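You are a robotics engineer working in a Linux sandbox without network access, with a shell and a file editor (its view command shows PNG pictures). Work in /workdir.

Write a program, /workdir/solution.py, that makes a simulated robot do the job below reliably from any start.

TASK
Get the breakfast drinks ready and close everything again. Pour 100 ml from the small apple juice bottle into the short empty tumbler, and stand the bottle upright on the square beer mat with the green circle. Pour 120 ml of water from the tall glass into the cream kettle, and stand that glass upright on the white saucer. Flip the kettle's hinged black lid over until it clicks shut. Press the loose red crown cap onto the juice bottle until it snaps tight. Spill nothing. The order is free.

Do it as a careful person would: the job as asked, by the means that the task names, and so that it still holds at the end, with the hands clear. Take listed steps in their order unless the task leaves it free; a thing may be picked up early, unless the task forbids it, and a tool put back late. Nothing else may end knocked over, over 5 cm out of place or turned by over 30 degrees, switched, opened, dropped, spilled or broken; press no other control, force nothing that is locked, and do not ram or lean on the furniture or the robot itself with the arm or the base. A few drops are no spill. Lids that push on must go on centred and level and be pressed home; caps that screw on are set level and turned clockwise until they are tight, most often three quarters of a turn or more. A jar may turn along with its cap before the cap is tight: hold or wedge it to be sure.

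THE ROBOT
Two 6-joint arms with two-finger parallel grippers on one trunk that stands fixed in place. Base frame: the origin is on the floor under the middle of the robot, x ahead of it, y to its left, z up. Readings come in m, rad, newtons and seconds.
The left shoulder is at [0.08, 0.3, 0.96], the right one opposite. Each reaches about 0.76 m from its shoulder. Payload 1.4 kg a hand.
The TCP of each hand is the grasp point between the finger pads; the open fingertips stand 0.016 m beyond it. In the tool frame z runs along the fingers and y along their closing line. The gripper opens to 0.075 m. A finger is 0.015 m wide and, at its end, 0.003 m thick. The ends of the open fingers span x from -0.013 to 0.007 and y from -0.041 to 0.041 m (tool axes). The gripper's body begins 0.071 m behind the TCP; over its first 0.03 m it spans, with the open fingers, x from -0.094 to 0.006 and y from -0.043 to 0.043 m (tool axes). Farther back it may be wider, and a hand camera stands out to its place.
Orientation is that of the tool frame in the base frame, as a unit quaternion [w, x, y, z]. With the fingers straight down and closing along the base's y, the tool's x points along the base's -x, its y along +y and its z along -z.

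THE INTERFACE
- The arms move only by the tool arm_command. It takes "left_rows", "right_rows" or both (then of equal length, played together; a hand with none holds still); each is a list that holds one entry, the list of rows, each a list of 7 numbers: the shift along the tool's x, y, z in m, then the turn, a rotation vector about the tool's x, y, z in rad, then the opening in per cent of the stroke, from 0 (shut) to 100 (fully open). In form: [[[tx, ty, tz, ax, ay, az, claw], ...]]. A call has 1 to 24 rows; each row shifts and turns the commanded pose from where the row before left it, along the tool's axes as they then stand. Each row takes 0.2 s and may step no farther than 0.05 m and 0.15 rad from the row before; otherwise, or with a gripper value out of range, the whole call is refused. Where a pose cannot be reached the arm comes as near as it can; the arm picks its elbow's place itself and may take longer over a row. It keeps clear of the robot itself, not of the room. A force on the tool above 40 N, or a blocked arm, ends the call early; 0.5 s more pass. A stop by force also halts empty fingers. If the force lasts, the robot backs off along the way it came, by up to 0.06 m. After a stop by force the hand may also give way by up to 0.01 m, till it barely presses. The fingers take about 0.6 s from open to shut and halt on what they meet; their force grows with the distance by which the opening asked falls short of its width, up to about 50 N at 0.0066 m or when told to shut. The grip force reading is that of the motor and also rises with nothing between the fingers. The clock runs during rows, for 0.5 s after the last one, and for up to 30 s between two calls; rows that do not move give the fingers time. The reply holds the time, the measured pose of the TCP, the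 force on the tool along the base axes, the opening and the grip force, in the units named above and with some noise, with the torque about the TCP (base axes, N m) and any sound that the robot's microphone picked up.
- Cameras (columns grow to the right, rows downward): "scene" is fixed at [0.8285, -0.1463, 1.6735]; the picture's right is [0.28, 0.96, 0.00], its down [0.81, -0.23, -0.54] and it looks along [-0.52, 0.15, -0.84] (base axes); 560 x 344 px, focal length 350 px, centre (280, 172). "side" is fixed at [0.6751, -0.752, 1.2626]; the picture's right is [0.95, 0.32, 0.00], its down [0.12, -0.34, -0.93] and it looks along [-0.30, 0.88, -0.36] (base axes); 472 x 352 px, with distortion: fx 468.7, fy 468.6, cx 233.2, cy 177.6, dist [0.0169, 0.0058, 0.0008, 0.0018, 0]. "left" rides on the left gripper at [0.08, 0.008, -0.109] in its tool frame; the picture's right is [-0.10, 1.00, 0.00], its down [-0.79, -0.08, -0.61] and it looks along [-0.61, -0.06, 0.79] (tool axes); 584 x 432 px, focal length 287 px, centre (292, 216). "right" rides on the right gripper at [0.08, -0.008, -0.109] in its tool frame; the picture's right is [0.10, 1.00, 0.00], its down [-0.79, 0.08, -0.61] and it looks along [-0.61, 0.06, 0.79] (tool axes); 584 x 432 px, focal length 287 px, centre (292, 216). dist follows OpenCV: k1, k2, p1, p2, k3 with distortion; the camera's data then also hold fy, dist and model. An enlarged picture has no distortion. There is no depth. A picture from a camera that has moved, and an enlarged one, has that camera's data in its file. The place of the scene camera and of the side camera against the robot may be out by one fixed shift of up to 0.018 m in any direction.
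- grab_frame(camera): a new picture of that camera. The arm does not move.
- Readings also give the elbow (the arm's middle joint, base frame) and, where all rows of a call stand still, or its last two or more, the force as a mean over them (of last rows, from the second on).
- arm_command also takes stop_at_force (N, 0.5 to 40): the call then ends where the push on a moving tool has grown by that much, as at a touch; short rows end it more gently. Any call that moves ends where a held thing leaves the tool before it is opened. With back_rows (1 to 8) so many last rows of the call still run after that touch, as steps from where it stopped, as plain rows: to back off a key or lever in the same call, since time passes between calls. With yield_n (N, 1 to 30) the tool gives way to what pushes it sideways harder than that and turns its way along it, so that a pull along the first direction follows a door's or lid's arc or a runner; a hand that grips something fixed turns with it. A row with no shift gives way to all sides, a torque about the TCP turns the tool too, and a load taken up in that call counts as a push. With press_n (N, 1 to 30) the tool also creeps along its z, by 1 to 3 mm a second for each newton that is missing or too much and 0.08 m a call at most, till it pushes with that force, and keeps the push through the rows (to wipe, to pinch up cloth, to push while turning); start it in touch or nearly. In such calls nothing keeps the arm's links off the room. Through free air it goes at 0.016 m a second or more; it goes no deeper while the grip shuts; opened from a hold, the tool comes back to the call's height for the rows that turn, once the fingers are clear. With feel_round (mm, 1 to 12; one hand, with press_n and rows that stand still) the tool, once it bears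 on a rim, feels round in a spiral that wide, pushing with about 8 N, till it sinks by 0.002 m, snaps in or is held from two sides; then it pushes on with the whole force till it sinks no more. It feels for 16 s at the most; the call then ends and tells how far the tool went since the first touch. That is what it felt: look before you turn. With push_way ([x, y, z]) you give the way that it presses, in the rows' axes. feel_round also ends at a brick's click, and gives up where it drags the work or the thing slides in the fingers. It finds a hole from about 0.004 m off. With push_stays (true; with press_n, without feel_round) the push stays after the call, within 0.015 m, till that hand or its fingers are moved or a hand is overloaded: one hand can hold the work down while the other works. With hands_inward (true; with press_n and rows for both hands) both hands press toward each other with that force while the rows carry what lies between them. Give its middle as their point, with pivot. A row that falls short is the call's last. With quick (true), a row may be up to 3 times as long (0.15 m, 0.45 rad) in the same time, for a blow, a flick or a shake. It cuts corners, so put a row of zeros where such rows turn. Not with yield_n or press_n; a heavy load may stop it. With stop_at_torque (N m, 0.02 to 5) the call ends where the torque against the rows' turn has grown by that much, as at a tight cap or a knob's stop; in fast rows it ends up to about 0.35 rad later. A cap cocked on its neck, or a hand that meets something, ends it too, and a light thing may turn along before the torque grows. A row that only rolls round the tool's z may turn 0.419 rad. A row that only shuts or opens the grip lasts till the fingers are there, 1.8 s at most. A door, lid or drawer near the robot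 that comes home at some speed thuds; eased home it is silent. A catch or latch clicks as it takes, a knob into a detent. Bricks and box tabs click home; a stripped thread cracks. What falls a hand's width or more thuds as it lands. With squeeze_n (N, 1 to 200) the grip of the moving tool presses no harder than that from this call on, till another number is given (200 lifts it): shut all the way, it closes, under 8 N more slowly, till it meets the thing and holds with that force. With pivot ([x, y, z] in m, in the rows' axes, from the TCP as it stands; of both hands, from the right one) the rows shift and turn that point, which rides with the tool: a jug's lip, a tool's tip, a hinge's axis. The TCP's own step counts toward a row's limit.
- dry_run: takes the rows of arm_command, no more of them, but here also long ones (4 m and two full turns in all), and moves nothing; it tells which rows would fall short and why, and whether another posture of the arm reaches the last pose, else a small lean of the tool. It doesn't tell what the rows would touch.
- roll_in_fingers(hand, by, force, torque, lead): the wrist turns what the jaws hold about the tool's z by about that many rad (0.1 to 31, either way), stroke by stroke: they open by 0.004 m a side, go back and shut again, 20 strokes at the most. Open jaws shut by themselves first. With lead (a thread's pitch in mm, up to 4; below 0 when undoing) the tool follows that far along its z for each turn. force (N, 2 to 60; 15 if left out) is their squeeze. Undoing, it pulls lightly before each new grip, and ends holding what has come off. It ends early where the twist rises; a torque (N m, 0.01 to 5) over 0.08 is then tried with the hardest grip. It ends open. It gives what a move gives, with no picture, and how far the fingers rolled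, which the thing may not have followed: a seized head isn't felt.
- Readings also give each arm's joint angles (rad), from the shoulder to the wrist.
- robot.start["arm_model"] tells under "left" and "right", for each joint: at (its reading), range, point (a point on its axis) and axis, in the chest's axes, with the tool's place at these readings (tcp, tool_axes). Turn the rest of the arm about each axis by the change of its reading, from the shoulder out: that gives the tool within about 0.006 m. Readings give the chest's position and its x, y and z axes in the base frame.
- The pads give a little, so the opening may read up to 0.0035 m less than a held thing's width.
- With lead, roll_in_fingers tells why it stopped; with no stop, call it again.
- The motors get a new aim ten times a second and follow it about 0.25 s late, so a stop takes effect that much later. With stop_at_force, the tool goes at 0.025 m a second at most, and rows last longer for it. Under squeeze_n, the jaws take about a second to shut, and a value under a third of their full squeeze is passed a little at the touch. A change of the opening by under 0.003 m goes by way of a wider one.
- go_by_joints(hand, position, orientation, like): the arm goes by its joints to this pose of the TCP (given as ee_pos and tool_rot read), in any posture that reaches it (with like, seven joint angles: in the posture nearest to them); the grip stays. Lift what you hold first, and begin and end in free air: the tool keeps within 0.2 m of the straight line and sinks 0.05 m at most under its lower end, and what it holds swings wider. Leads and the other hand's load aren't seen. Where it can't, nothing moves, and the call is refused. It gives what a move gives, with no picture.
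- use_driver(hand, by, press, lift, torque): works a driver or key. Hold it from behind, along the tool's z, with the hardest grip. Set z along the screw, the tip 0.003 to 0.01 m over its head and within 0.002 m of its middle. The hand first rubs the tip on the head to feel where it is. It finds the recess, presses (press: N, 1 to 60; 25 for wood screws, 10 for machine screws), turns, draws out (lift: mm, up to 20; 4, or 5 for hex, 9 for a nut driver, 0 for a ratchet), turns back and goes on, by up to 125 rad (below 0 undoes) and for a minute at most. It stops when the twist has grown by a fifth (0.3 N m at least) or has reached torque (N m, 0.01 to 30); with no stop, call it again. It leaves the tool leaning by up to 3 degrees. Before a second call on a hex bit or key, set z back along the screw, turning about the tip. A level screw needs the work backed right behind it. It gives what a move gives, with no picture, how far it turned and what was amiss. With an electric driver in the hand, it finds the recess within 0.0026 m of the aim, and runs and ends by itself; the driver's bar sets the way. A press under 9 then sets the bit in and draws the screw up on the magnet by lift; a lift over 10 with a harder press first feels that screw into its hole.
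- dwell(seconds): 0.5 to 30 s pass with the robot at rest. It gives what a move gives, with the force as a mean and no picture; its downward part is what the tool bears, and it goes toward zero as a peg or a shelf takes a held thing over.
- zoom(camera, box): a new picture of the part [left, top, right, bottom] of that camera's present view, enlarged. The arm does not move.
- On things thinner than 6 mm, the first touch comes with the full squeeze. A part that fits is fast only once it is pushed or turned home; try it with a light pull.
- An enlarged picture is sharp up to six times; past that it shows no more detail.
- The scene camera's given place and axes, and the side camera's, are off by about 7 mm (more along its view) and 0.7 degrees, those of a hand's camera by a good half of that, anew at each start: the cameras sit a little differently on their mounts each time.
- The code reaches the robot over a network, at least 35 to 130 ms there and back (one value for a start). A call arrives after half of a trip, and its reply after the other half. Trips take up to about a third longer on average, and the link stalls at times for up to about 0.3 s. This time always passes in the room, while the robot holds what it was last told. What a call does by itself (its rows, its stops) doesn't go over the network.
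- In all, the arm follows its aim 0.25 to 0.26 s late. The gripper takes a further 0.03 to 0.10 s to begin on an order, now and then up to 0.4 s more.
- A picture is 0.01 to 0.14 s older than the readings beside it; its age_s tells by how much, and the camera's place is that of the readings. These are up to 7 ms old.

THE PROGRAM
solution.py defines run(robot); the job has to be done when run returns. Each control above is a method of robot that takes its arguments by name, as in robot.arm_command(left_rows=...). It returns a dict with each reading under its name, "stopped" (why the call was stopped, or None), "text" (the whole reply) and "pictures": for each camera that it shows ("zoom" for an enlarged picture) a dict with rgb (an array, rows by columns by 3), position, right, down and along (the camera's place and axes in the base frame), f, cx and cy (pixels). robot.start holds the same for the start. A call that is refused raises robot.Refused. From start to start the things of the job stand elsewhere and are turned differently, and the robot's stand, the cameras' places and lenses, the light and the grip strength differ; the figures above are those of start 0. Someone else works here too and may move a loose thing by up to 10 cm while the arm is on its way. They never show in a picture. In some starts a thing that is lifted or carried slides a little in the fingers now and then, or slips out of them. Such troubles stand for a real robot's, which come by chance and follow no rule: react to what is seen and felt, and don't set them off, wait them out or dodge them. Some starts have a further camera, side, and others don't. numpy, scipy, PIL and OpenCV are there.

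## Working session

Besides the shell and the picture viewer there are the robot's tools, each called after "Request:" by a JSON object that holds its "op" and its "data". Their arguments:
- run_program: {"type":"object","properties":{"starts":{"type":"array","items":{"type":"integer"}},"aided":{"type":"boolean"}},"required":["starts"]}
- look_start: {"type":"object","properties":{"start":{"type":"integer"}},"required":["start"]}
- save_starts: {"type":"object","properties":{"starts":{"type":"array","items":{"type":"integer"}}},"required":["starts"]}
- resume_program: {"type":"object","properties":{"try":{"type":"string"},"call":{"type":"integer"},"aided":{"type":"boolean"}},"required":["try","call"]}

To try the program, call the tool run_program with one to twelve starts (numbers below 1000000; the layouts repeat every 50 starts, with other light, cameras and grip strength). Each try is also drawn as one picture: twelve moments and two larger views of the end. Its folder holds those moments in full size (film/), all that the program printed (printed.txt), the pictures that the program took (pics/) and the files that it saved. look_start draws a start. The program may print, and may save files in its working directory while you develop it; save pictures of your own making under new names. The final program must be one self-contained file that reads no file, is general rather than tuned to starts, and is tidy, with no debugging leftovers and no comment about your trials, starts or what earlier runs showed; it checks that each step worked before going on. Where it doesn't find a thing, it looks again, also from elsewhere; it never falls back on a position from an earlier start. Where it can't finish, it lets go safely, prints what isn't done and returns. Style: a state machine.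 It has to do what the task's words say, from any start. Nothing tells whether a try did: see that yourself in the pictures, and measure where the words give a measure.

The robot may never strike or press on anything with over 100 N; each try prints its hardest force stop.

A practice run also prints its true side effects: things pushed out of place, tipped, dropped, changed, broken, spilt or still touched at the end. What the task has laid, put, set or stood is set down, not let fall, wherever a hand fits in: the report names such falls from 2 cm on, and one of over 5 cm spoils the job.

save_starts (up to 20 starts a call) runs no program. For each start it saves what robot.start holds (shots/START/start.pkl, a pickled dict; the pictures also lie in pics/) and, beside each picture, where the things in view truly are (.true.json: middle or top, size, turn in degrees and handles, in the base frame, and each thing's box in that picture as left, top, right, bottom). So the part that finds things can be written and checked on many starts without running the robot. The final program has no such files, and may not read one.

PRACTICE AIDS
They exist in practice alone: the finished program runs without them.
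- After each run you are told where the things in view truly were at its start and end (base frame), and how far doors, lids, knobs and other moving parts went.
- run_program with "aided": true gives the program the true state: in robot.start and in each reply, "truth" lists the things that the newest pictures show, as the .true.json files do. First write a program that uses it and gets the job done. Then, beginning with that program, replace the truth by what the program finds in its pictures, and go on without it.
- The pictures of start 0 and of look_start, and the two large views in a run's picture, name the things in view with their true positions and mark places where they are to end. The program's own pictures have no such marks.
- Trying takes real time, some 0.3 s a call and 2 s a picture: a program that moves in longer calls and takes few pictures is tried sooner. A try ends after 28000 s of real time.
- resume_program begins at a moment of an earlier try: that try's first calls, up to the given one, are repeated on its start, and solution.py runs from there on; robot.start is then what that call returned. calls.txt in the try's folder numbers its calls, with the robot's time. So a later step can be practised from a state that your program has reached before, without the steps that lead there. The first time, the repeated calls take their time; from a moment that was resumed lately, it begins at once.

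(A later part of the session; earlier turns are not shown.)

```bash
cd /workdir && wc -l src/*.py && cat src/h_job.py
```

```text
   185 src/a_geometry.py
    35 src/audit.py
   124 src/b_things.py
   333 src/c_planning.py
   187 src/d_arm.py
    65 src/dev.py
    52 src/devbase.py
   170 src/e_views.py
    44 src/exp1.py
    34 src/exp10.py
    34 src/exp11.py
    20 src/exp12.py
    25 src/exp13.py
    26 src/exp14.py
    10 src/exp15.py
    13 src/exp16.py
    24 src/exp2.py
    15 src/exp3.py
    45 src/exp4.py
    65 src/exp5.py
    11 src/exp6.py
    32 src/exp7.py
    21 src/exp8.py
    43 src/exp9.py
    60 src/exp_arm.py
   176 src/f_finding.py
   258 src/g_table.py
   532 src/h_job.py
    60 src/kin.py
    15 src/ref.py
    14 src/restore.py
    19 src/stray.py
  2747 total


# ---------------------------------------------------------------------------------------------------------------
# The job, as a state machine: each state does one step, checks it and returns the next state.
# ---------------------------------------------------------------------------------------------------------------

SHORTFALL, LEAST_PULSE, OFF_CENTRE = 6.0, 9.0, 0.012
RUN_UP = rad(8)
MOST_PULSES, MOST_TROUBLES = 6, 6
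PRESSES = (2, 4, 6, 8, 10, 12, 14, 16)
CAP_NUDGES = (0.0, 0.0, 0.001, -0.001)
NEEDS = {"bottle": "survey", "glass": "survey", "cap": "bottle", "lid": "glass"}


@dataclass
class Drink:
    """One pour of the job. It is made in pulses, with a look at the level after each.

    A trickle would cling to the vessel's wall, so a pulse sets in at once, keeps up an even flow (ml a second) and is
    cut off. pulse holds the tilts of the last pulse till its outcome has been measured.
    """

    vessel: str
    receiver: str
    stand: str
    amount: float
    first_pulse: float
    ready_tilt: float
    most_tilt: float
    flow: float
    content: float = None
    poured: float = 0.0
    pulses: int = 0
    pulse: np.ndarray = None
    tilt_error: float = 0.0
    checked: bool = False

    @property
    def unmeasured(self):
        return self.pulse is not None

    @property
    def wanting(self):
        return self.amount - self.poured > SHORTFALL and self.pulses < MOST_PULSES

    @property
    def left(self):
        return self.content - self.poured

    @property
    def weight(self):
        return EMPTY_WEIGHTS[self.vessel] + 0.0098 * self.left

    @property
    def start_tilt(self):
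        return max(self.ready_tilt, VESSELS[self.vessel].onset(self.left) - self.tilt_error - RUN_UP)

    def outflow(self, tilts, error):
        """The millilitres that have run out at the end of each row, with the rows going from one tilt to the next."""
        fine = np.interp(np.arange(0.25, len(tilts) - 0.9, 0.25), np.arange(len(tilts)), tilts)
        return VESSELS[self.vessel].poured(self.left, fine + error, ROW_TIME / 4)[3::4]

    def next_pulse(self):
        """The tilts, from row to row, that let out what is wanted next."""
        wanted = max((self.amount if self.pulses else self.first_pulse) - self.poured, LEAST_PULSE)
        rows = int(np.clip(round(wanted / self.flow / ROW_TIME), 3, 16))
        onsets = VESSELS[self.vessel].onset(self.left - np.linspace(0, wanted, rows)) - self.tilt_error

        def tilts(lead):
            flowing = np.minimum(onsets + lead, self.most_tilt)
            return np.r_[np.linspace(self.start_tilt, flowing[0], 4)[:-1], flowing[:-1],
                         np.linspace(flowing[-1], self.ready_tilt - Pour.LOWERING, 6)]

        leads = rad(np.arange(0, 16, 0.5))
        return tilts(np.interp(wanted, [self.outflow(tilts(lead), self.tilt_error)[-1] for lead in leads], leads))

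    def learn(self, poured):
        """Takes in what a look showed to have been poured in all, and the error of the tilt that explains it."""
        errors = self.tilt_error + rad(np.linspace(-3, 3, 13))
        error = np.interp(poured - self.poured, [self.outflow(self.pulse, error)[-1] for error in errors], errors)
        self.tilt_error += (error - self.tilt_error) * (0.8 if self.pulses == 1 else 0.35)
        self.poured, self.pulse, self.checked = poured, None, False


class Job:
    def __init__(self, robot):
        self.arms = {hand: Arm(robot, hand) for hand in SIDE}
        self.table = Table(robot, self.arms)
        self.drinks = {
            "bottle": Drink("bottle", "tumbler", "mat", amount=100, first_pulse=72, flow=24,
                            ready_tilt=rad(69), most_tilt=rad(96)),
            "glass": Drink("glass", "kettle", "saucer", amount=120, first_pulse=90, flow=28,
                           ready_tilt=rad(54), most_tilt=rad(85))}
        self.to_do, self.part, self.troubles = ["survey", "bottle", "cap", "glass", "lid"], "survey", Counter()
        self.arm, self.presses = self.arms["left"], 0
        self.drink = self.pour = self.source = self.mouth = None

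    def run(self):
        state = self.withdraw
        while state:
            say('STATE', state.__name__, self.part, 't', LAST.get('time'))
            try:
                state = state()
            except (Trouble, ValueError, self.table.robot.Refused) as trouble:
                say('TROUBLE', repr(trouble), __import__('traceback').format_exc() if isinstance(trouble, ValueError) else '')
                print(f"Trouble with the {self.part}: {trouble}")
                self.troubles[self.part] += 1
                state = self.recover if self.troubles[self.part] <= MOST_TROUBLES + 2 else self.finish

    def done(self):
        """Ticks off the present part. Once a drink has been closed, its vessel is to be looked at a last time."""
        self.to_do.remove(self.part)
        if NEEDS.get(self.part) in self.drinks.keys() - self.to_do:
            self.to_do.append(NEEDS[self.part])
        return self.clear_hands

    def withdraw(self):
        for arm in self.arms.values():
            arm.opening = 0.0
            arm.follow([shifted(arm.goal, [-0.08, 0, 0.1]), arm.chain.tool(PARKED[arm.hand])])
            arm.hop(arm.goal)
        return self.survey

    def survey(self):
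        self.table.survey(rad(3) * (self.troubles["survey"] % 3))
        for name, drink in self.drinks.items():
            drink.content = self.table.gauge(name, (drink.amount, np.inf), least=1, most=3)
            if drink.content is None:
                raise Trouble(f"the level in the {name} is not to be seen")
        self.order_parts()
        return self.done()

    def order_parts(self):
        """Begins with the drink after which both have more room."""
        table, merits = self.table, {}
        things = dict(table.things)
        for first, second in (("bottle", "glass"), ("glass", "bottle")):
            merit = plan_transfer(table, self.drinks[first])[0]
            table.things[first] = pose(table.seat(self.drinks[first].stand))
            table.lid_angle = 0.0 if first == "glass" else LID_OPEN
            both = [merit, plan_transfer(table, self.drinks[second])[0]]
            say('   order', first, mm(both))
            merits[first] = min(both) + 0.2 * sum(both)
            table.things, table.lid_angle = dict(things), LID_OPEN
        if merits["glass"] > merits["bottle"]:
            self.to_do = ["survey", "glass", "lid", "bottle", "cap"]

    def clear_hands(self):
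        for arm in self.arms.values():
            way_out, arm.way_out = arm.way_out, None
            if way_out is not None:
                arm.follow([shifted(arm.goal, way_out)], speed=0.07)
        for arm in self.arms.values():
            self.table.park(arm)
        return self.choose

    def choose(self):
        """Takes the next part that can be done; a troublesome one waits for the others, and at last is given up."""
        hopeful = [part for part in self.to_do if self.troubles[part] < MOST_TROUBLES]
        begun = [name for name, drink in self.drinks.items() if drink.pulses]
        awaited = [part for part in self.to_do if part in hopeful or part not in begun]
        parts = [part for part in hopeful if NEEDS.get(part) not in awaited]
        if not parts:
            return self.finish
        self.part = min(parts, key=lambda part: self.troubles[part] // 3)
        return {"survey": self.survey, "cap": self.take_cap, "lid": self.shut_lid}.get(self.part, self.check_drink)

    def reach_for(self, name, tool, away, opening):
        """Brings the open hand nearly to a grip on a thing, with looks on the way. Tells whether it is still there."""
        arm, table = self.arm, self.table
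        arm.opening = opening
        if table.approach(arm, shifted(tool, away), name):
            return False
        arm.way_out = away
        arm.follow([shifted(tool, 0.15 * away)], speed=0.07)
        arm.settle()
        return not table.confirm(name)

    def grasp(self, name, grip):
        """Shuts the fingers on a standing thing, which that brings into the middle between them."""
        arm, opening = self.arm, self.arm.opening
        arm.open_to(0.0)
        say('   grasp', name, 'width', arm.width, 'tool err', mm(arm.tool[:3, 3] - arm.goal[:3, 3]))
        if abs(arm.width - GRIP_WIDTHS[name]) > 0.005:
            arm.open_to(opening)
            self.table.doubted.add(name)
            raise Trouble(f"the fingers did not close on the {name}")
        self.source = self.table.things.pop(name)[:3, 3]
        grip = np.linalg.inv(arm.tool) @ pose(self.source, rot_about(2, bearing((arm.tool @ grip)[:3, 0])))
        grip[1, 3] = -grip[1, 2] * (0.08 if name in VESSELS else 0.0)
        arm.hold(name, grip)

    def set_down(self, place):
        """Lowers what the hand holds onto a place till that bears it, and lets go."""
        arm = self.arm
        tool = standing_tools(place, arm.grip, bearing((arm.goal @ arm.grip)[:3, 0]))
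        for height in (0.04, 0.025, 0.01):
            arm.hop(shifted(tool, height * UP))
        if arm.borne > 0.7 * arm.weight:
            arm.settle(0.003)
        for share in (0.6, 0.5, 0.0):
            arm.hop(shifted(tool, -0.002 * UP), share * arm.weight)
        say('   down: tool err', mm(arm.tool[:3, 3] - tool[:3, 3]), 'true err', true_error(arm.held, arm.tool @ arm.grip, True))
        self.let_go(place[2])

    def let_go(self, height):
        arm, name = self.arm, self.arm.held
        self.table.note(name, pose([*(arm.tool @ arm.grip)[:2, 3], height]))
        arm.held = None
        arm.open_to(STROKE if name in VESSELS else CAP_OPENING)
        arm.relax()

    def check_drink(self):
        """A drink is done when enough has been poured and its vessel stands in the middle of its stand."""
        table = self.table
        drink = self.drink = self.drinks[self.part]
        table.review([drink.vessel])
        if drink.unmeasured:
            self.measure(looks=3)
        if drink.unmeasured:
            raise Trouble("the level is not to be seen")
        if not drink.wanting and not drink.checked:
            poured = self.read_poured(drink.poured + np.array([-45, 45]), least=2, most=3)
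            say('   CHECKED', drink.vessel, poured, 'was %.1f' % drink.poured)
            drink.poured, drink.checked = drink.poured if poured is None else poured, True
        off_centre = np.linalg.norm((table.place(drink.vessel) - table.place(drink.stand))[:2])
        say('   standing off by', mm([off_centre]), 'true', true_error(drink.vessel, table.things[drink.stand]))
        return self.take_vessel if drink.wanting or off_centre > OFF_CENTRE else self.done()

    def take_vessel(self):
        table, drink, name = self.table, self.drink, self.part
        if drink.wanting:
            table.confirm(drink.receiver)
        merit, hand, grip = plan_transfer(table, drink)
        say('   plan', name, hand, mm([merit]), mm(np.linalg.inv(grip)[:3, 3]), 'pitch %.0f' % np.degrees(np.arcsin(-grip[2, 2])))
        if merit < LEAST_MERIT:
            raise Trouble(f"no room to handle the {name}")
        self.arm, self.pour, place = self.arms[hand], None, table.place(name)
        tool, away, _ = plan_stand(table.space(hand, [name] + table.under(place)), name, place, grip)
        if not self.reach_for(name, tool, away, STROKE):
            return self.clear_hands
        self.arm.follow([tool], speed=0.03)
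        self.arm.settle()
        self.grasp(name, grip)
        return self.lift_vessel

    def lift_vessel(self):
        arm, weight, standing = self.arm, self.drink.weight, self.arm.goal
        arm.reset_trim()
        arm.hop(standing, weight / 2)
        for height in (0.005, 0.02, 0.04, HOVER):
            arm.hop(shifted(standing, height * UP), weight)
            say('      lift', height, 'borne %.1f of %.1f' % (arm.borne, weight), 'tool err', mm(arm.tool[:3, 3] - arm.goal[:3, 3]), 'true err', true_error(arm.held, arm.tool @ arm.grip, True))
            if arm.borne < weight / 2:
                arm.report_slip()
        self.table.check_grip(arm)
        arm.way_out = None
        return self.carry_to_receiver if self.drink.wanting else self.carry_to_stand

    def pouring_tools(self, tilts):
        return self.pour.vessel_pose(np.asarray(tilts, float)) @ np.linalg.inv(self.arm.grip)

    def tilt_between(self, first, last):
        self.arm.follow(self.pouring_tools(np.linspace(first, last, 12)), speed=0.1, spin=0.4)

    def carry_to_receiver(self):
        arm, table, drink = self.arm, self.table, self.drink
        table.review()
        self.pour = plan_pour(table.space(arm.hand), drink, table.place(drink.receiver), arm.grip, self.pour)
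        say('   pour plan', mm([self.pour.merit]), 'way/turn', np.degrees([self.pour.way, self.pour.turn]).round(), mm([self.pour.gap, self.pour.aside]))
        if self.pour.merit < 2 * LEAST_MERIT:
            raise Trouble(f"no room to pour into the {drink.receiver}")
        table.travel(arm, self.pouring_tools([0])[0])
        return self.pour_pulse

    def pour_pulse(self):
        arm, table, drink = self.arm, self.table, self.drink
        raised = drink.ready_tilt - Pour.LOWERING
        if table.confirm(drink.receiver):
            return self.carry_to_receiver
        self.tilt_between(0, raised)
        try:
            if not table.confirm(drink.receiver, needed=False):
                self.tip(raised)
        finally:
            self.tilt_between(raised, 0)
        former_grip = arm.grip
        table.check_grip(arm)
        if drink.unmeasured:
            true_poses = self.pour.vessel_pose(drink.pulse) @ np.linalg.inv(former_grip) @ arm.grip
            drink.pulse = np.arccos(true_poses[:, 2, 2])
            self.measure(looks=0)
        return self.carry_to_stand if drink.unmeasured or not drink.wanting else self.carry_to_receiver

    def tip(self, raised):
        arm, drink = self.arm, self.drink
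        steps = round((drink.start_tilt - raised) / rad(4))
        for tool in self.pouring_tools(np.linspace(raised, drink.start_tilt, steps + 1)[1:]):
            arm.hop(tool)
        say('   before ready: tool err', mm(arm.tool[:3, 3] - arm.goal[:3, 3]), 'tilt miss %.2f' % np.degrees(np.arccos((arm.tool @ arm.grip)[2, 2]) - drink.start_tilt))
        arm.settle(0.0, 1)
        arm.settle(0.005, 2)
        say('   ready: tool err', mm(arm.tool[:3, 3] - arm.goal[:3, 3]), 'tilt miss %.2f' % np.degrees(np.arccos((arm.tool @ arm.grip)[2, 2]) - drink.start_tilt), 'true err', true_error(drink.vessel, self.table.pose_of(drink.vessel), True))
        drink.pulse, drink.pulses = drink.next_pulse(), drink.pulses + 1
        outflow = drink.outflow(drink.pulse, drink.tilt_error)
        say('   PULSE', drink.vessel, 'start %.1f peak %.2f rows %d error %.2f expect %.1f from %.1f' % (np.degrees(drink.start_tilt), np.degrees(drink.pulse.max()), len(outflow), np.degrees(drink.tilt_error), outflow[-1], drink.left))
        arm.send(arm.aims_for(self.pouring_tools(drink.pulse[1:]), arm.weight - 0.0098 * outflow))

    def read_poured(self, span, least, most):
        """How much has been poured, or None: juice as it stands in the tumbler, water by what the glass has left."""
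        drink = self.drink
        if drink.receiver == "tumbler":
            return self.table.gauge(drink.receiver, span, least, most)
        left = self.table.gauge(drink.vessel, drink.content - span[::-1], least, most)
        return None if left is None else drink.content - left

    def measure(self, looks):
        """Reads the outcome of the last pulse, with up to so many looks by an idle hand."""
        drink = self.drink
        expected = drink.poured + drink.outflow(drink.pulse, drink.tilt_error)[-1]
        self.arm.rest(1.0)
        poured = self.read_poured(np.array([max(drink.poured - 10, expected - 55), expected + 55]), 0, looks)
        if poured is not None:
            drink.learn(poured)
            say('   POURED', drink.vessel, '%.1f (expected %.1f) error now %.2f' % (poured, expected, np.degrees(drink.tilt_error)))

    def hover_over(self, place, least_merit=-np.inf):
        """Carries the vessel to above a place from which the hand can get away."""
        arm, table = self.arm, self.table
        tool, way_out, merit = plan_stand(table.space(arm.hand, table.under(place)), arm.held, place, arm.grip)
        say('   stand plan', mm([merit]))
        if merit < least_merit:
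            raise Trouble(f"no room to set the {arm.held} down")
        table.travel(arm, shifted(tool, HOVER * UP))
        arm.way_out = way_out

    def carry_to_stand(self):
        arm, table, drink = self.arm, self.table, self.drink
        table.review()
        self.hover_over(table.seat(drink.stand), 2 * LEAST_MERIT)
        table.check_grip(arm)
        if drink.unmeasured:
            self.measure(looks=2)
        if drink.wanting and not drink.unmeasured:
            return self.carry_to_receiver
        if table.confirm(drink.stand):
            return self.carry_to_stand
        self.set_down(table.seat(drink.stand))
        return self.clear_hands

    def take_cap(self):
        table = self.table
        table.review(["cap", "bottle"])
        merit, hand, grip = plan_capping(table)
        say('   cap plan', hand, mm([merit]), 'pitch %.0f' % np.degrees(np.arccos(-grip[2, 2])))
        if merit < 0:
            raise Trouble("no room to handle the cap")
        arm = self.arm = self.arms[hand]
        tool = plan_cap(table.space(hand, ["cap"]), table.place("cap"), grip)[0]
        if not self.reach_for("cap", tool, 0.05 * UP, CAP_OPENING):
            return self.clear_hands
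        tool = shifted(tool, self.centre_on_cap())
        arm.follow([tool], speed=0.03)
        self.grasp("cap", grip)
        self.find_cap_in_hand([0.008, 0.005, 0])
        arm.follow([shifted(tool, 0.05 * UP)], speed=0.06)
        arm.way_out, self.presses = None, 0
        return self.carry_cap

    def centre_on_cap(self):
        """Moves the open fingers to over where the hand's own camera shows the cap; returns that shift."""
        arm, table = self.arm, self.table
        views = table.close_views("cap", [arm.hand])
        frame, agreement, _ = table.locate("cap", views, table.place("cap"), (0.012, 0.012))
        shift = frame[:3, 3] - table.place("cap")
        if agreement < 0.5 or np.linalg.norm(shift) < 0.004:
            return np.zeros(3)
        table.note("cap", frame)
        arm.follow([shifted(arm.goal, shift)], speed=0.03)
        arm.settle()
        return shift

    def find_cap_in_hand(self, reach):
        arm, held = self.arm, self.table.pose_of("cap")
        views = self.table.views_round([arm.hand], held[:3, 3], 0.035)
        for view in views:
            view.robot_balls = NO_BALLS
        frame, agreement, _ = fit(views, partial(outline, "cap"), held, [*reach, 0, 0, 0], finest=0.0002)
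        say('      cap in hand', dump('cap', views=views, held=held, reach=reach, tool=arm.tool, frame=frame), mm((np.linalg.inv(held) @ frame)[:3, 3]), 'q %.2f' % agreement, 'grip', mm((np.linalg.inv(arm.tool) @ frame)[:3, 3]), 'err', true_error('cap', frame, True))
        if agreement < 0.4:
            raise Trouble("the cap does not sit well in the fingers")
        arm.grip = np.linalg.inv(arm.tool) @ frame

    def carry_cap(self):
        arm, table = self.arm, self.table
        mouth = table.place("bottle") + VESSELS["bottle"].height * UP
        tool, merit = plan_cap(table.space(arm.hand, ["bottle"]), mouth, arm.grip)
        if merit < 0:
            raise Trouble("no room to set the cap on")
        table.travel(arm, shifted(tool, 0.045 * UP))
        arm.settle()
        if table.confirm("bottle"):
            return self.carry_cap
        self.mouth = mouth
        self.find_cap_in_hand([0, 0.002, 0.005])
        return self.aim_cap

    def aim_cap(self):
        """Brings the cap over the mouth. The hand's camera sees both, so its own errors cancel."""
        arm, table = self.arm, self.table
        for height, reach in ((0.032, 0.01), (0.022, 0.003)):
            self.lower_cap(height)
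            views = table.views_round([arm.hand], self.mouth, 0.035)
            cap = np.array([[*table.pose_of("cap")[:3, 3] + CAP_HEIGHT / 2 * UP, CAP_RADIUS + 0.001]])
            frame, agreement, _ = fit(views, mouth_ring, pose(self.mouth), [reach, reach, 0, 0, 0, 0], cap, 0.0002)
            say('      mouth', dump('mouth', views=views, before=self.mouth, frame=frame, cap=table.pose_of('cap'), tool=arm.tool), mm(frame[:3, 3] - self.mouth), 'q %.2f' % agreement, 'err', true_error('bottle', frame), 'cap err', true_error('cap', table.pose_of('cap'), True))
            if agreement < 0.45:
                table.doubted.add("bottle")
                raise Trouble("the bottle's mouth is not to be seen")
            self.mouth = frame[:3, 3]
        self.mouth = self.mouth + CAP_NUDGES[self.presses] * table.pose_of("cap")[:3, 0]
        for height in (0.014, 0.009, 0.005):
            self.lower_cap(height)
        for _ in range(4):
            if self.lower_cap(0.003) < 0.0005:
                break
        return self.press_cap

    def lower_cap(self, height):
        """Takes the cap to a height over the mouth; returns how far to the side of it that leaves the cap."""
        arm = self.arm
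        arm.rebase()
        arm.follow([shifted(arm.goal, self.mouth + height * UP - self.table.pose_of("cap")[:3, 3])], speed=0.02)
        say('      lower', height, 'model', mm(self.table.pose_of('cap')[:3, 3] - self.mouth), 'true cap-mouth', cap_offset())
        return np.linalg.norm((self.table.pose_of("cap")[:3, 3] - self.mouth)[:2])

    def press_cap(self):
        """Presses harder and harder till the cap snaps.

        If it met the mouth at another height than thought, it may have been aimed amiss; then it is pressed less
        hard, and aimed anew with that height.
        """
        arm, table = self.arm, self.table
        arm.heard, arm.way_out = "", 0.04 * UP
        self.lower_cap(-0.006)
        touch = table.pose_of("cap")[:3, 3]
        for force in PRESSES:
            arm.follow([arm.goal], weight=-force)
            moved = table.pose_of("cap")[:3, 3] - touch
            say('      press', force, 'model', mm(moved), 'true cap-mouth', cap_offset())
            amiss = force >= 12 and abs(touch[2] - self.mouth[2]) > 0.0012 and moved[2] > -0.003
            if "snap" in arm.heard or amiss or np.linalg.norm(moved[:2]) > 0.006:
                break
        arm.follow([arm.goal], weight=0.0)
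        if "snap" in arm.heard:
            arm.held = None
            arm.open_to(CAP_OPENING)
            arm.relax()
            say('   capped', cap_offset())
            return self.done()
        self.mouth, self.presses = np.r_[self.mouth[:2], touch[2]], self.presses + 1
        arm.follow([shifted(arm.goal, 0.048 * UP)], speed=0.04)
        if self.presses == len(CAP_NUDGES):
            raise Trouble("the cap does not snap on")
        self.find_cap_in_hand([0.004, 0.002, 0])
        return self.aim_cap

    def shut_lid(self):
        table = self.table
        table.review(["kettle"])
        kettle = table.things["kettle"]
        options = [(*plan_lid(table.space(hand, ["lid"]), kettle), arm) for hand, arm in self.arms.items()]
        choice, merit, arm = max(options, key=lambda option: option[1])
        say('   lid plan', arm.hand, mm([o[1] for o in options]))
        if merit < -0.01:
            raise Trouble("no room to shut the lid")
        self.arm, arm.opening = arm, 0.0
        if table.approach(arm, lid_stroke(kettle, choice, LID_BEHIND), "kettle"):
            return self.clear_hands
        arm.heard, angle = "", LID_BEHIND
        for lower, force in ((rad(40), 0), (rad(15), 0), (0, 0), (0, 4), (0, 10)):
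            arm.follow(lid_stroke(kettle, choice[None], np.linspace(angle, lower, 12)), speed=0.06, weight=-force)
            arm.rest()
            angle = lower
            if "click" in arm.heard:
                break
        arm.follow([arm.goal], weight=0.0)
        arm.follow(lid_stroke(kettle, choice[None], np.linspace(angle, rad(70), 8)), speed=0.1)
        if "click" not in arm.heard:
            raise Trouble("the lid did not click")
        table.lid_angle = 0.0
        return self.done()

    def recover(self):
        """Lets go safely of whatever is held, so that its part can be tried again."""
        arm, table = self.arm, self.table
        if self.troubles[self.part] > MOST_TROUBLES:
            table.doubted.clear()
        if arm.held and arm.slipped and (arm.width < 0.004 or (arm.held in VESSELS and arm.borne < arm.weight / 2)):
            self.let_go(self.source[2])
        elif arm.held in VESSELS:
            if arm.width < arm.first_width - NARROWING:
                heights, radii = VESSELS[arm.held].outer[:1:-1].T
                slide = np.interp(arm.width / 2 + 0.001, radii, heights) - np.linalg.inv(arm.grip)[2, 3]
                arm.grip = arm.grip @ pose(-slide * UP)
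            self.put_back()
        elif arm.held:
            arm.follow([shifted(arm.goal, 0.03 * UP)], speed=0.05, weight=0.0)
            table.travel(arm, shifted(plan_cap(table.space(arm.hand), self.source, arm.grip)[0], 0.05 * UP))
            arm.way_out = 0.05 * UP
            self.set_down(self.source)
        return self.clear_hands

    def put_back(self):
        """Stands the vessel where it was taken from, or on its stand if there is no way back."""
        place = self.source
        try:
            self.hover_over(place, 2 * LEAST_MERIT)
        except Trouble:
            place = self.table.seat(self.drink.stand)
            self.hover_over(place)
        self.set_down(place)

    def finish(self):
        print("Not done: " + ", ".join(self.to_do) if self.to_do else "All done.")
        for drink in self.drinks.values():
            print(f"Poured {drink.poured:.0f} ml of {drink.amount} ml into the {drink.receiver}.")


def run(robot):
    robot = Rec(robot)
    Job(robot).run()
```

```bash
cd /workdir && cat src/g_table.py
```

```text
# ---------------------------------------------------------------------------------------------------------------
# What the robot knows of the table, and the looks by which it keeps that knowledge true.
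# ---------------------------------------------------------------------------------------------------------------

SURVEY = {"left": rad([[34, 22, 80, 76, -58, -91], [1, 26, 63, 74, -38, -108], [-12, -12, 103, 74, -35, -51],
                       [-16, -8, 98, 73, 20, 41], [-31, 5, 76, 73, 8, 104]]),
          "right": rad([[15, 17, 54, 74, -4, -78], [38, 22, 45, 76, -8, -75], [77, -3, 110, 76, -31, -53],
                        [18, 9, 82, 78, 49, 17], [14, 19, 63, 74, 44, 107]])}
TABLE_MIDDLE, TABLE_REACH = np.array([0.52, 0.06, TABLE_Z]), (0.34, 0.44)
STRAY = 0.1
SLIDES, SWINGS = np.array([0, 0.025]), rad(np.arange(-16, 17, 2))
MOST_SLIDE, MOST_SWING = 0.018, rad(12)
EXTENTS = {"kettle": (0.14, 0.19), "bottle": (0.095, 0.11), "glass": (0.075, 0.1), "tumbler": (0.044, 0.08),
           "saucer": (0, 0.09), "mat": (0, 0.08), "cap": (0, 0.06)}


class Table:
    """things: the poses of all that stands on the table; doubted: the things that may have been moved since."""

    def __init__(self, robot, arms):
        self.robot, self.arms = robot, arms
        self.rig = Rig({hand: arm.motors for hand, arm in arms.items()})
        self.lenses = {camera: self.view_of(camera, robot.start["pictures"][camera]) for camera in self.rig.mounts}
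        self.things, self.doubted, self.lid_angle, self.far = {}, set(), LID_OPEN, 0.0

    def place(self, name):
        return self.things[name][:3, 3]

    def seat(self, stand):
        return self.place(stand) + SEAT_HEIGHTS[stand] * UP

    def under(self, place):
        """The stands that lie right under a place."""
        return [stand for stand in SEAT_HEIGHTS if np.linalg.norm((self.place(stand) - place)[:2]) < SAUCER_RADIUS]

    def pose_of(self, name):
        held = [arm.tool @ arm.grip for arm in self.arms.values() if arm.held == name]
        return held[0] if held else self.things[name]

    def note(self, name, frame):
        self.things[name], self.far = frame, max(self.far, frame[0, 3] + 0.07)
        self.doubted.discard(name)

    def other_arm(self, hand):
        return self.arms["left" if hand == "right" else "right"]

    def space(self, hand, without=()):
        posts = []
        for name in sorted(set(self.things) - set(without)):
            own = posts_of(name, self.things[name], None if "lid" in without else self.lid_angle)
            posts += widened(own, STRAY * (name in self.doubted))
        other = self.other_arm(hand)
        balls = np.column_stack(other.chain.balls(other.joints, np.vstack([ROUGH_HAND, other.load()[:6]])))
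        return Space(self.arms[hand].chain, posts + [[x, y, 0, z, z, r + 0.02] for x, y, z, r in balls], self.far)

    def way(self, arm, goal):
        path = self.space(arm.hand).route(arm.goal, goal, arm.balls(), arm.load())
        if path is None:
            raise Trouble(f"no free way for the {arm.hand} hand")
        return path

    def travel(self, arm, goal):
        arm.travel(self.way(arm, goal))

    def approach(self, arm, goal, name):
        """Takes a hand near a thing and tells whether that has been moved; it looks first from where it is safe."""
        path, posts = self.way(arm, goal), widened(posts_of(name, self.things[name], self.lid_angle), STRAY)
        halt = (post_distance(*arm.chain.balls(arm.chain.joints(path), arm.balls()), posts) < 0).argmax()
        if halt > 1:
            arm.travel(path[:halt])
            if self.confirm(name, needed=False):
                return True
        arm.travel(path[halt:] if halt > 1 else path)
        arm.settle(0.003, 1)
        return self.confirm(name)

    def park(self, arm):
        if not arm.parked:
            self.travel(arm, arm.chain.tool(PARKED[arm.hand]))

    def view_of(self, camera, picture):
        view = View(camera, picture)
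        if camera in SIDE:
            view.joints, view.on_tool = self.arms[camera].joints, np.linalg.inv(self.arms[camera].reading) @ view.given
        view.robot_balls = np.vstack([arm.body(NO_BALLS) for arm in self.arms.values()])
        self.rig.place([view])
        return view

    def whole_view(self, camera):
        return self.view_of(camera, self.robot.grab_frame(camera=camera)["pictures"][camera])

    def views_round(self, cameras, place, radius):
        """Enlarged pictures of a ball, from those of the cameras that have it in sight."""
        views = []
        for camera in cameras:
            lens = self.lenses[camera]
            lens.joints = self.arms[camera].joints if camera in SIDE else None
            self.rig.place([lens])
            pixel, half = lens.project(place), max(radius * lens.scale(place), 20)
            if lens.inside(pixel, -0.3 * half) and lens.local(place)[2] > 0.05:
                box = np.clip([pixel - half, pixel + half], 0, lens.size).round().astype(int).ravel().tolist()
                views.append(self.view_of(camera, self.robot.zoom(camera=camera, box=box)["pictures"]["zoom"]))
        return views

    def close_views(self, name, cameras):
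        height, radius = EXTENTS[name]
        return self.views_round(cameras, apply(self.pose_of(name), [height * UP])[0], radius)

    def cameras(self):
        return ["scene"] + [hand for hand, arm in self.arms.items() if not arm.parked]

    def blockers(self, name):
        """Balls that cover the other vessels, whose edges are not to be taken for those of this thing."""
        blockers, known = [NO_BALLS], set(self.things) | {arm.held for arm in self.arms.values()}
        for other in sorted(known & set(VESSELS) - {name} - self.doubted):
            heights = np.linspace(0.015, VESSELS[other].height - 0.015, 6)
            axis = apply(self.pose_of(other), heights[:, None] * UP)
            blockers.append(np.column_stack([axis, VESSELS[other].outer_radius(heights) + 0.002]))
            if other == "kettle":
                lid = lid_posts(self.things[other], self.lid_angle)
                blockers.append([[x, y, z, padding + 0.003] for x, y, _, z, _, padding in lid])
        return np.vstack(blockers)

    def locate(self, name, views, around, reach):
        blockers = self.blockers(name)
        if name == "tumbler" and reach[0] > STRAY and "mat" in self.things:
            blockers = np.vstack([blockers, [*self.place("mat"), MAT_CIRCLE + 0.005]])
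        frame, agreement, seen = fit(views, partial(outline, name), pose(around), [*reach, 0, 0, 0, 0], blockers)
        if name == "kettle":
            frame = fit(views, partial(fittings, self.lid_angle), frame, [0, 0, 0, 0, 0, np.pi * PIVOT[2]], blockers)[0]
        say('      locate', name, dump('locate', name=name, views=views, around=around, reach=reach, blockers=blockers, lid=self.lid_angle), [v.name for v in views], 'reach', reach[0], 'moved', mm(frame[:3, 3] - around), 'q %.2f seen %.2f' % (agreement, seen), 'err', true_error(name, frame))
        return frame, agreement, seen

    def survey(self, lean):
        """Looks at the table from all round, finds everything and calibrates the cameras and the arms on it."""
        views, sightings, self.things = [self.whole_view("scene")], [], {}
        for hand, arm in self.arms.items():
            for joints in SURVEY[hand] - lean * np.array([0, 1, -0.5, 0, 0, 0]):
                arm.swing_to(joints)
                views.append(self.whole_view(hand))
            arm.swing_to(PARKED[hand])
        for name, (_, height) in DISCS.items():
            spots = [(view, spot_disc(view, name)) for view in views]
            spots = [(view, place) for view, place in spots if place is not None]
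            if len(spots) < 2:
                raise Trouble(f"the {name} is not to be seen")
            self.things[name] = pose(min((place for _, place in spots), key=lambda place: sum(
                np.linalg.norm(place - other) for _, other in spots)))
            sightings += [(view, name, height * UP, view.project(place + height * UP), 1.0) for view, place in spots
                          if np.linalg.norm(place - self.place(name)) < 0.12]
        self.rig, self.things, _ = calibrate(self.rig, self.things, sightings)
        self.rig.place(views)
        for name in ("kettle", "glass", "tumbler", "bottle"):
            self.things[name], agreement, seen = self.locate(name, views, TABLE_MIDDLE, TABLE_REACH)
            if agreement < 0.3 or seen < 2:
                raise Trouble(f"the {name} is not to be seen")
        sightings = [sighting for name, frame in self.things.items() for sighting in sightings_of(
            name, frame, views[1:] + self.close_views(name, ["scene"]), self.blockers(name))]
        self.rig, things, fitting = calibrate(self.rig, self.things, sightings)
        say('   survey fitting %.2f of %d' % (fitting, len(sightings)), {n: true_error(n, f) for n, f in things.items()})
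        if fitting < 0.7:
            raise Trouble("the pictures do not agree with each other")
        for name, frame in things.items():
            self.note(name, frame)
        for hand, arm in self.arms.items():
            arm.use(self.rig.chains[hand])

    def post_lookout(self, name, spread, former):
        """Sends an idle hand to look at a thing and at what lies so far round it. Returns that arm, or None."""
        height, _ = EXTENTS[name]
        ring = heading(np.arange(8) * np.pi / 4) * (spread + 0.035)
        points = self.pose_of(name)[:3, 3] + np.vstack([ring + 0.01 * UP, ring + 2 * height * UP])
        options = []
        for arm in [arm for arm in self.arms.values() if arm.parked and not arm.held]:
            blockers = np.vstack([self.blockers(name), self.other_arm(arm.hand).body(NO_BALLS)])
            camera = self.lenses[arm.hand].on_tool
            options.append((*plan_lookout(self.space(arm.hand), camera, arm.balls(), points, blockers, former), arm))
        for tool, _, arm in sorted(options, key=lambda option: -option[1]):
            say('   lookout', name, arm.hand, 'merit %.2f' % _, tool[:3, 3])
            former.append((tool @ self.lenses[arm.hand].on_tool)[:3, 3])
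            if self.space(arm.hand).route(arm.goal, tool, arm.balls()) is not None:
                self.travel(arm, tool)
                return arm
        return None

    def confirm(self, name, needed=True):
        """Makes sure of where a thing stands, unless it is hidden and not needed. Tells whether it has been moved."""
        known = self.place(name)
        if name not in self.doubted:
            views, blockers = self.close_views(name, self.cameras() if needed else ["scene"]), self.blockers(name)
            here, seen = presence(name, pose(known), views, blockers)
            elsewhere, _ = presence(name, self.locate(name, views, known, (0.035, 0.035))[0], views, blockers)
            say('      presence', name, 'q %.2f seen %.2f ratio %.2f' % (here / max(seen, 0.01), seen, here / max(elsewhere, 0.01)))
            if (seen > 0.4 and here > max(0.3 * seen, 0.9 * elsewhere)) or (seen < 0.7 and not needed):
                return False
        self.seek(name)
        return np.linalg.norm(self.place(name) - known) > 0.005

    def seek(self, name):
        """Finds a thing that may have been moved, from as many sides as that takes."""
        self.doubted.add(name)
        height, radius = EXTENTS[name]
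        views, former = self.views_round(self.cameras(), self.place(name) + height * UP, radius + STRAY), []
        for reach in (1.3 * STRAY, 1.3 * STRAY, 3 * STRAY):
            lookout = self.post_lookout(name, reach / 2, former)
            views += [self.whole_view(lookout.hand)] if lookout else []
            frame, agreement, _ = self.locate(name, views, self.place(name), (reach, reach))
            if agreement > 0.25:
                close = self.views_round(self.cameras(), frame[:3, 3] + height * UP, radius) + views
                frame = self.locate(name, close, frame[:3, 3], (0.008, 0.008))[0]
                score, seen = presence(name, frame, close, self.blockers(name))
                say('      found', name, 'q %.2f seen %.2f' % (score / max(seen, 0.01), seen))
                if seen > 1.2 and score > (0.55 if name in DISCS else 0.4) * seen:
                    self.note(name, frame)
            if lookout:
                self.park(lookout)
            if name not in self.doubted:
                return
        raise Trouble(f"the {name} is not to be found")

    def review(self, needed=()):
        """Checks what is needed next and what a hand could knock over. Tells whether anything has been moved."""
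        return any([self.confirm(name, name in needed) for name in list(self.things)
                    if name in needed or name in VESSELS or name in self.doubted])

    def gauge(self, name, span, least=0, most=0):
        """The millilitres in a vessel, or None. Least and most: how many looks by a hand join the scene camera's."""
        frame, former = self.pose_of(name), []
        views = self.close_views(name, ["scene"])
        for looks in range(most + 1):
            volume = read_volume(name, frame, views, span, self.blockers(name)) if looks >= least else None
            lookout = self.post_lookout(name, 0, former) if volume is None and looks < most else None
            if lookout:
                views += self.close_views(name, [lookout.hand])
                self.park(lookout)
            elif volume is not None:
                return volume
        return None

    def check_grip(self, arm):
        """Looks whether an upright vessel has swung or slid in the fingers; an error of the arm only shifts it."""
        name, place = arm.held, self.pose_of(arm.held)[:3, 3]
        swings, slides = (values.ravel() for values in np.meshgrid(SWINGS, SLIDES))
        grips = pose(axes=rot_about(1, swings)) @ arm.first_grip @ pose(-slides[:, None] * UP)
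        shifts = grid([0.006, 0.006], 0.0015)[:, None, None]
        oddness = 800 * (shifts ** 2).sum((-1, -2)) + 0.34 * np.abs(swings) + 3 * slides
        for view in self.close_views(name, ["scene"]):
            edges = outline(name, arm.tool @ grips, view.camera[:3, 3], 48)
            edge_map = EdgeMap(view, place, 0.0008, self.blockers(name))
            scores, seen = np.array(edge_map.agreement(*edges, shifts * view.scale(place))) / edges[2].shape[-1]
            best = np.unravel_index((scores - oddness).argmax(), scores.shape)
            say('      grip', name, dump('grip', name=name, views=[view], held=self.pose_of(name), first=arm.tool @ arm.first_grip, tool=arm.tool, blockers=self.blockers(name)), 'swing %.0f slide %.0f' % (np.degrees(swings[best[1]]), 1e3 * slides[best[1]]), 'q %.2f seen %.2f' % (scores[best] / max(seen[best], 0.01), seen[best]), 'err', true_error(name, arm.tool @ grips[best[1]], True))
            if seen[best] > 0.5 and scores[best] > 0.4 * seen[best]:
                arm.grip = grips[best[1]]
                if slides[best[1]] >= MOST_SLIDE or abs(swings[best[1]]) >= MOST_SWING:
                    arm.report_slip()
```

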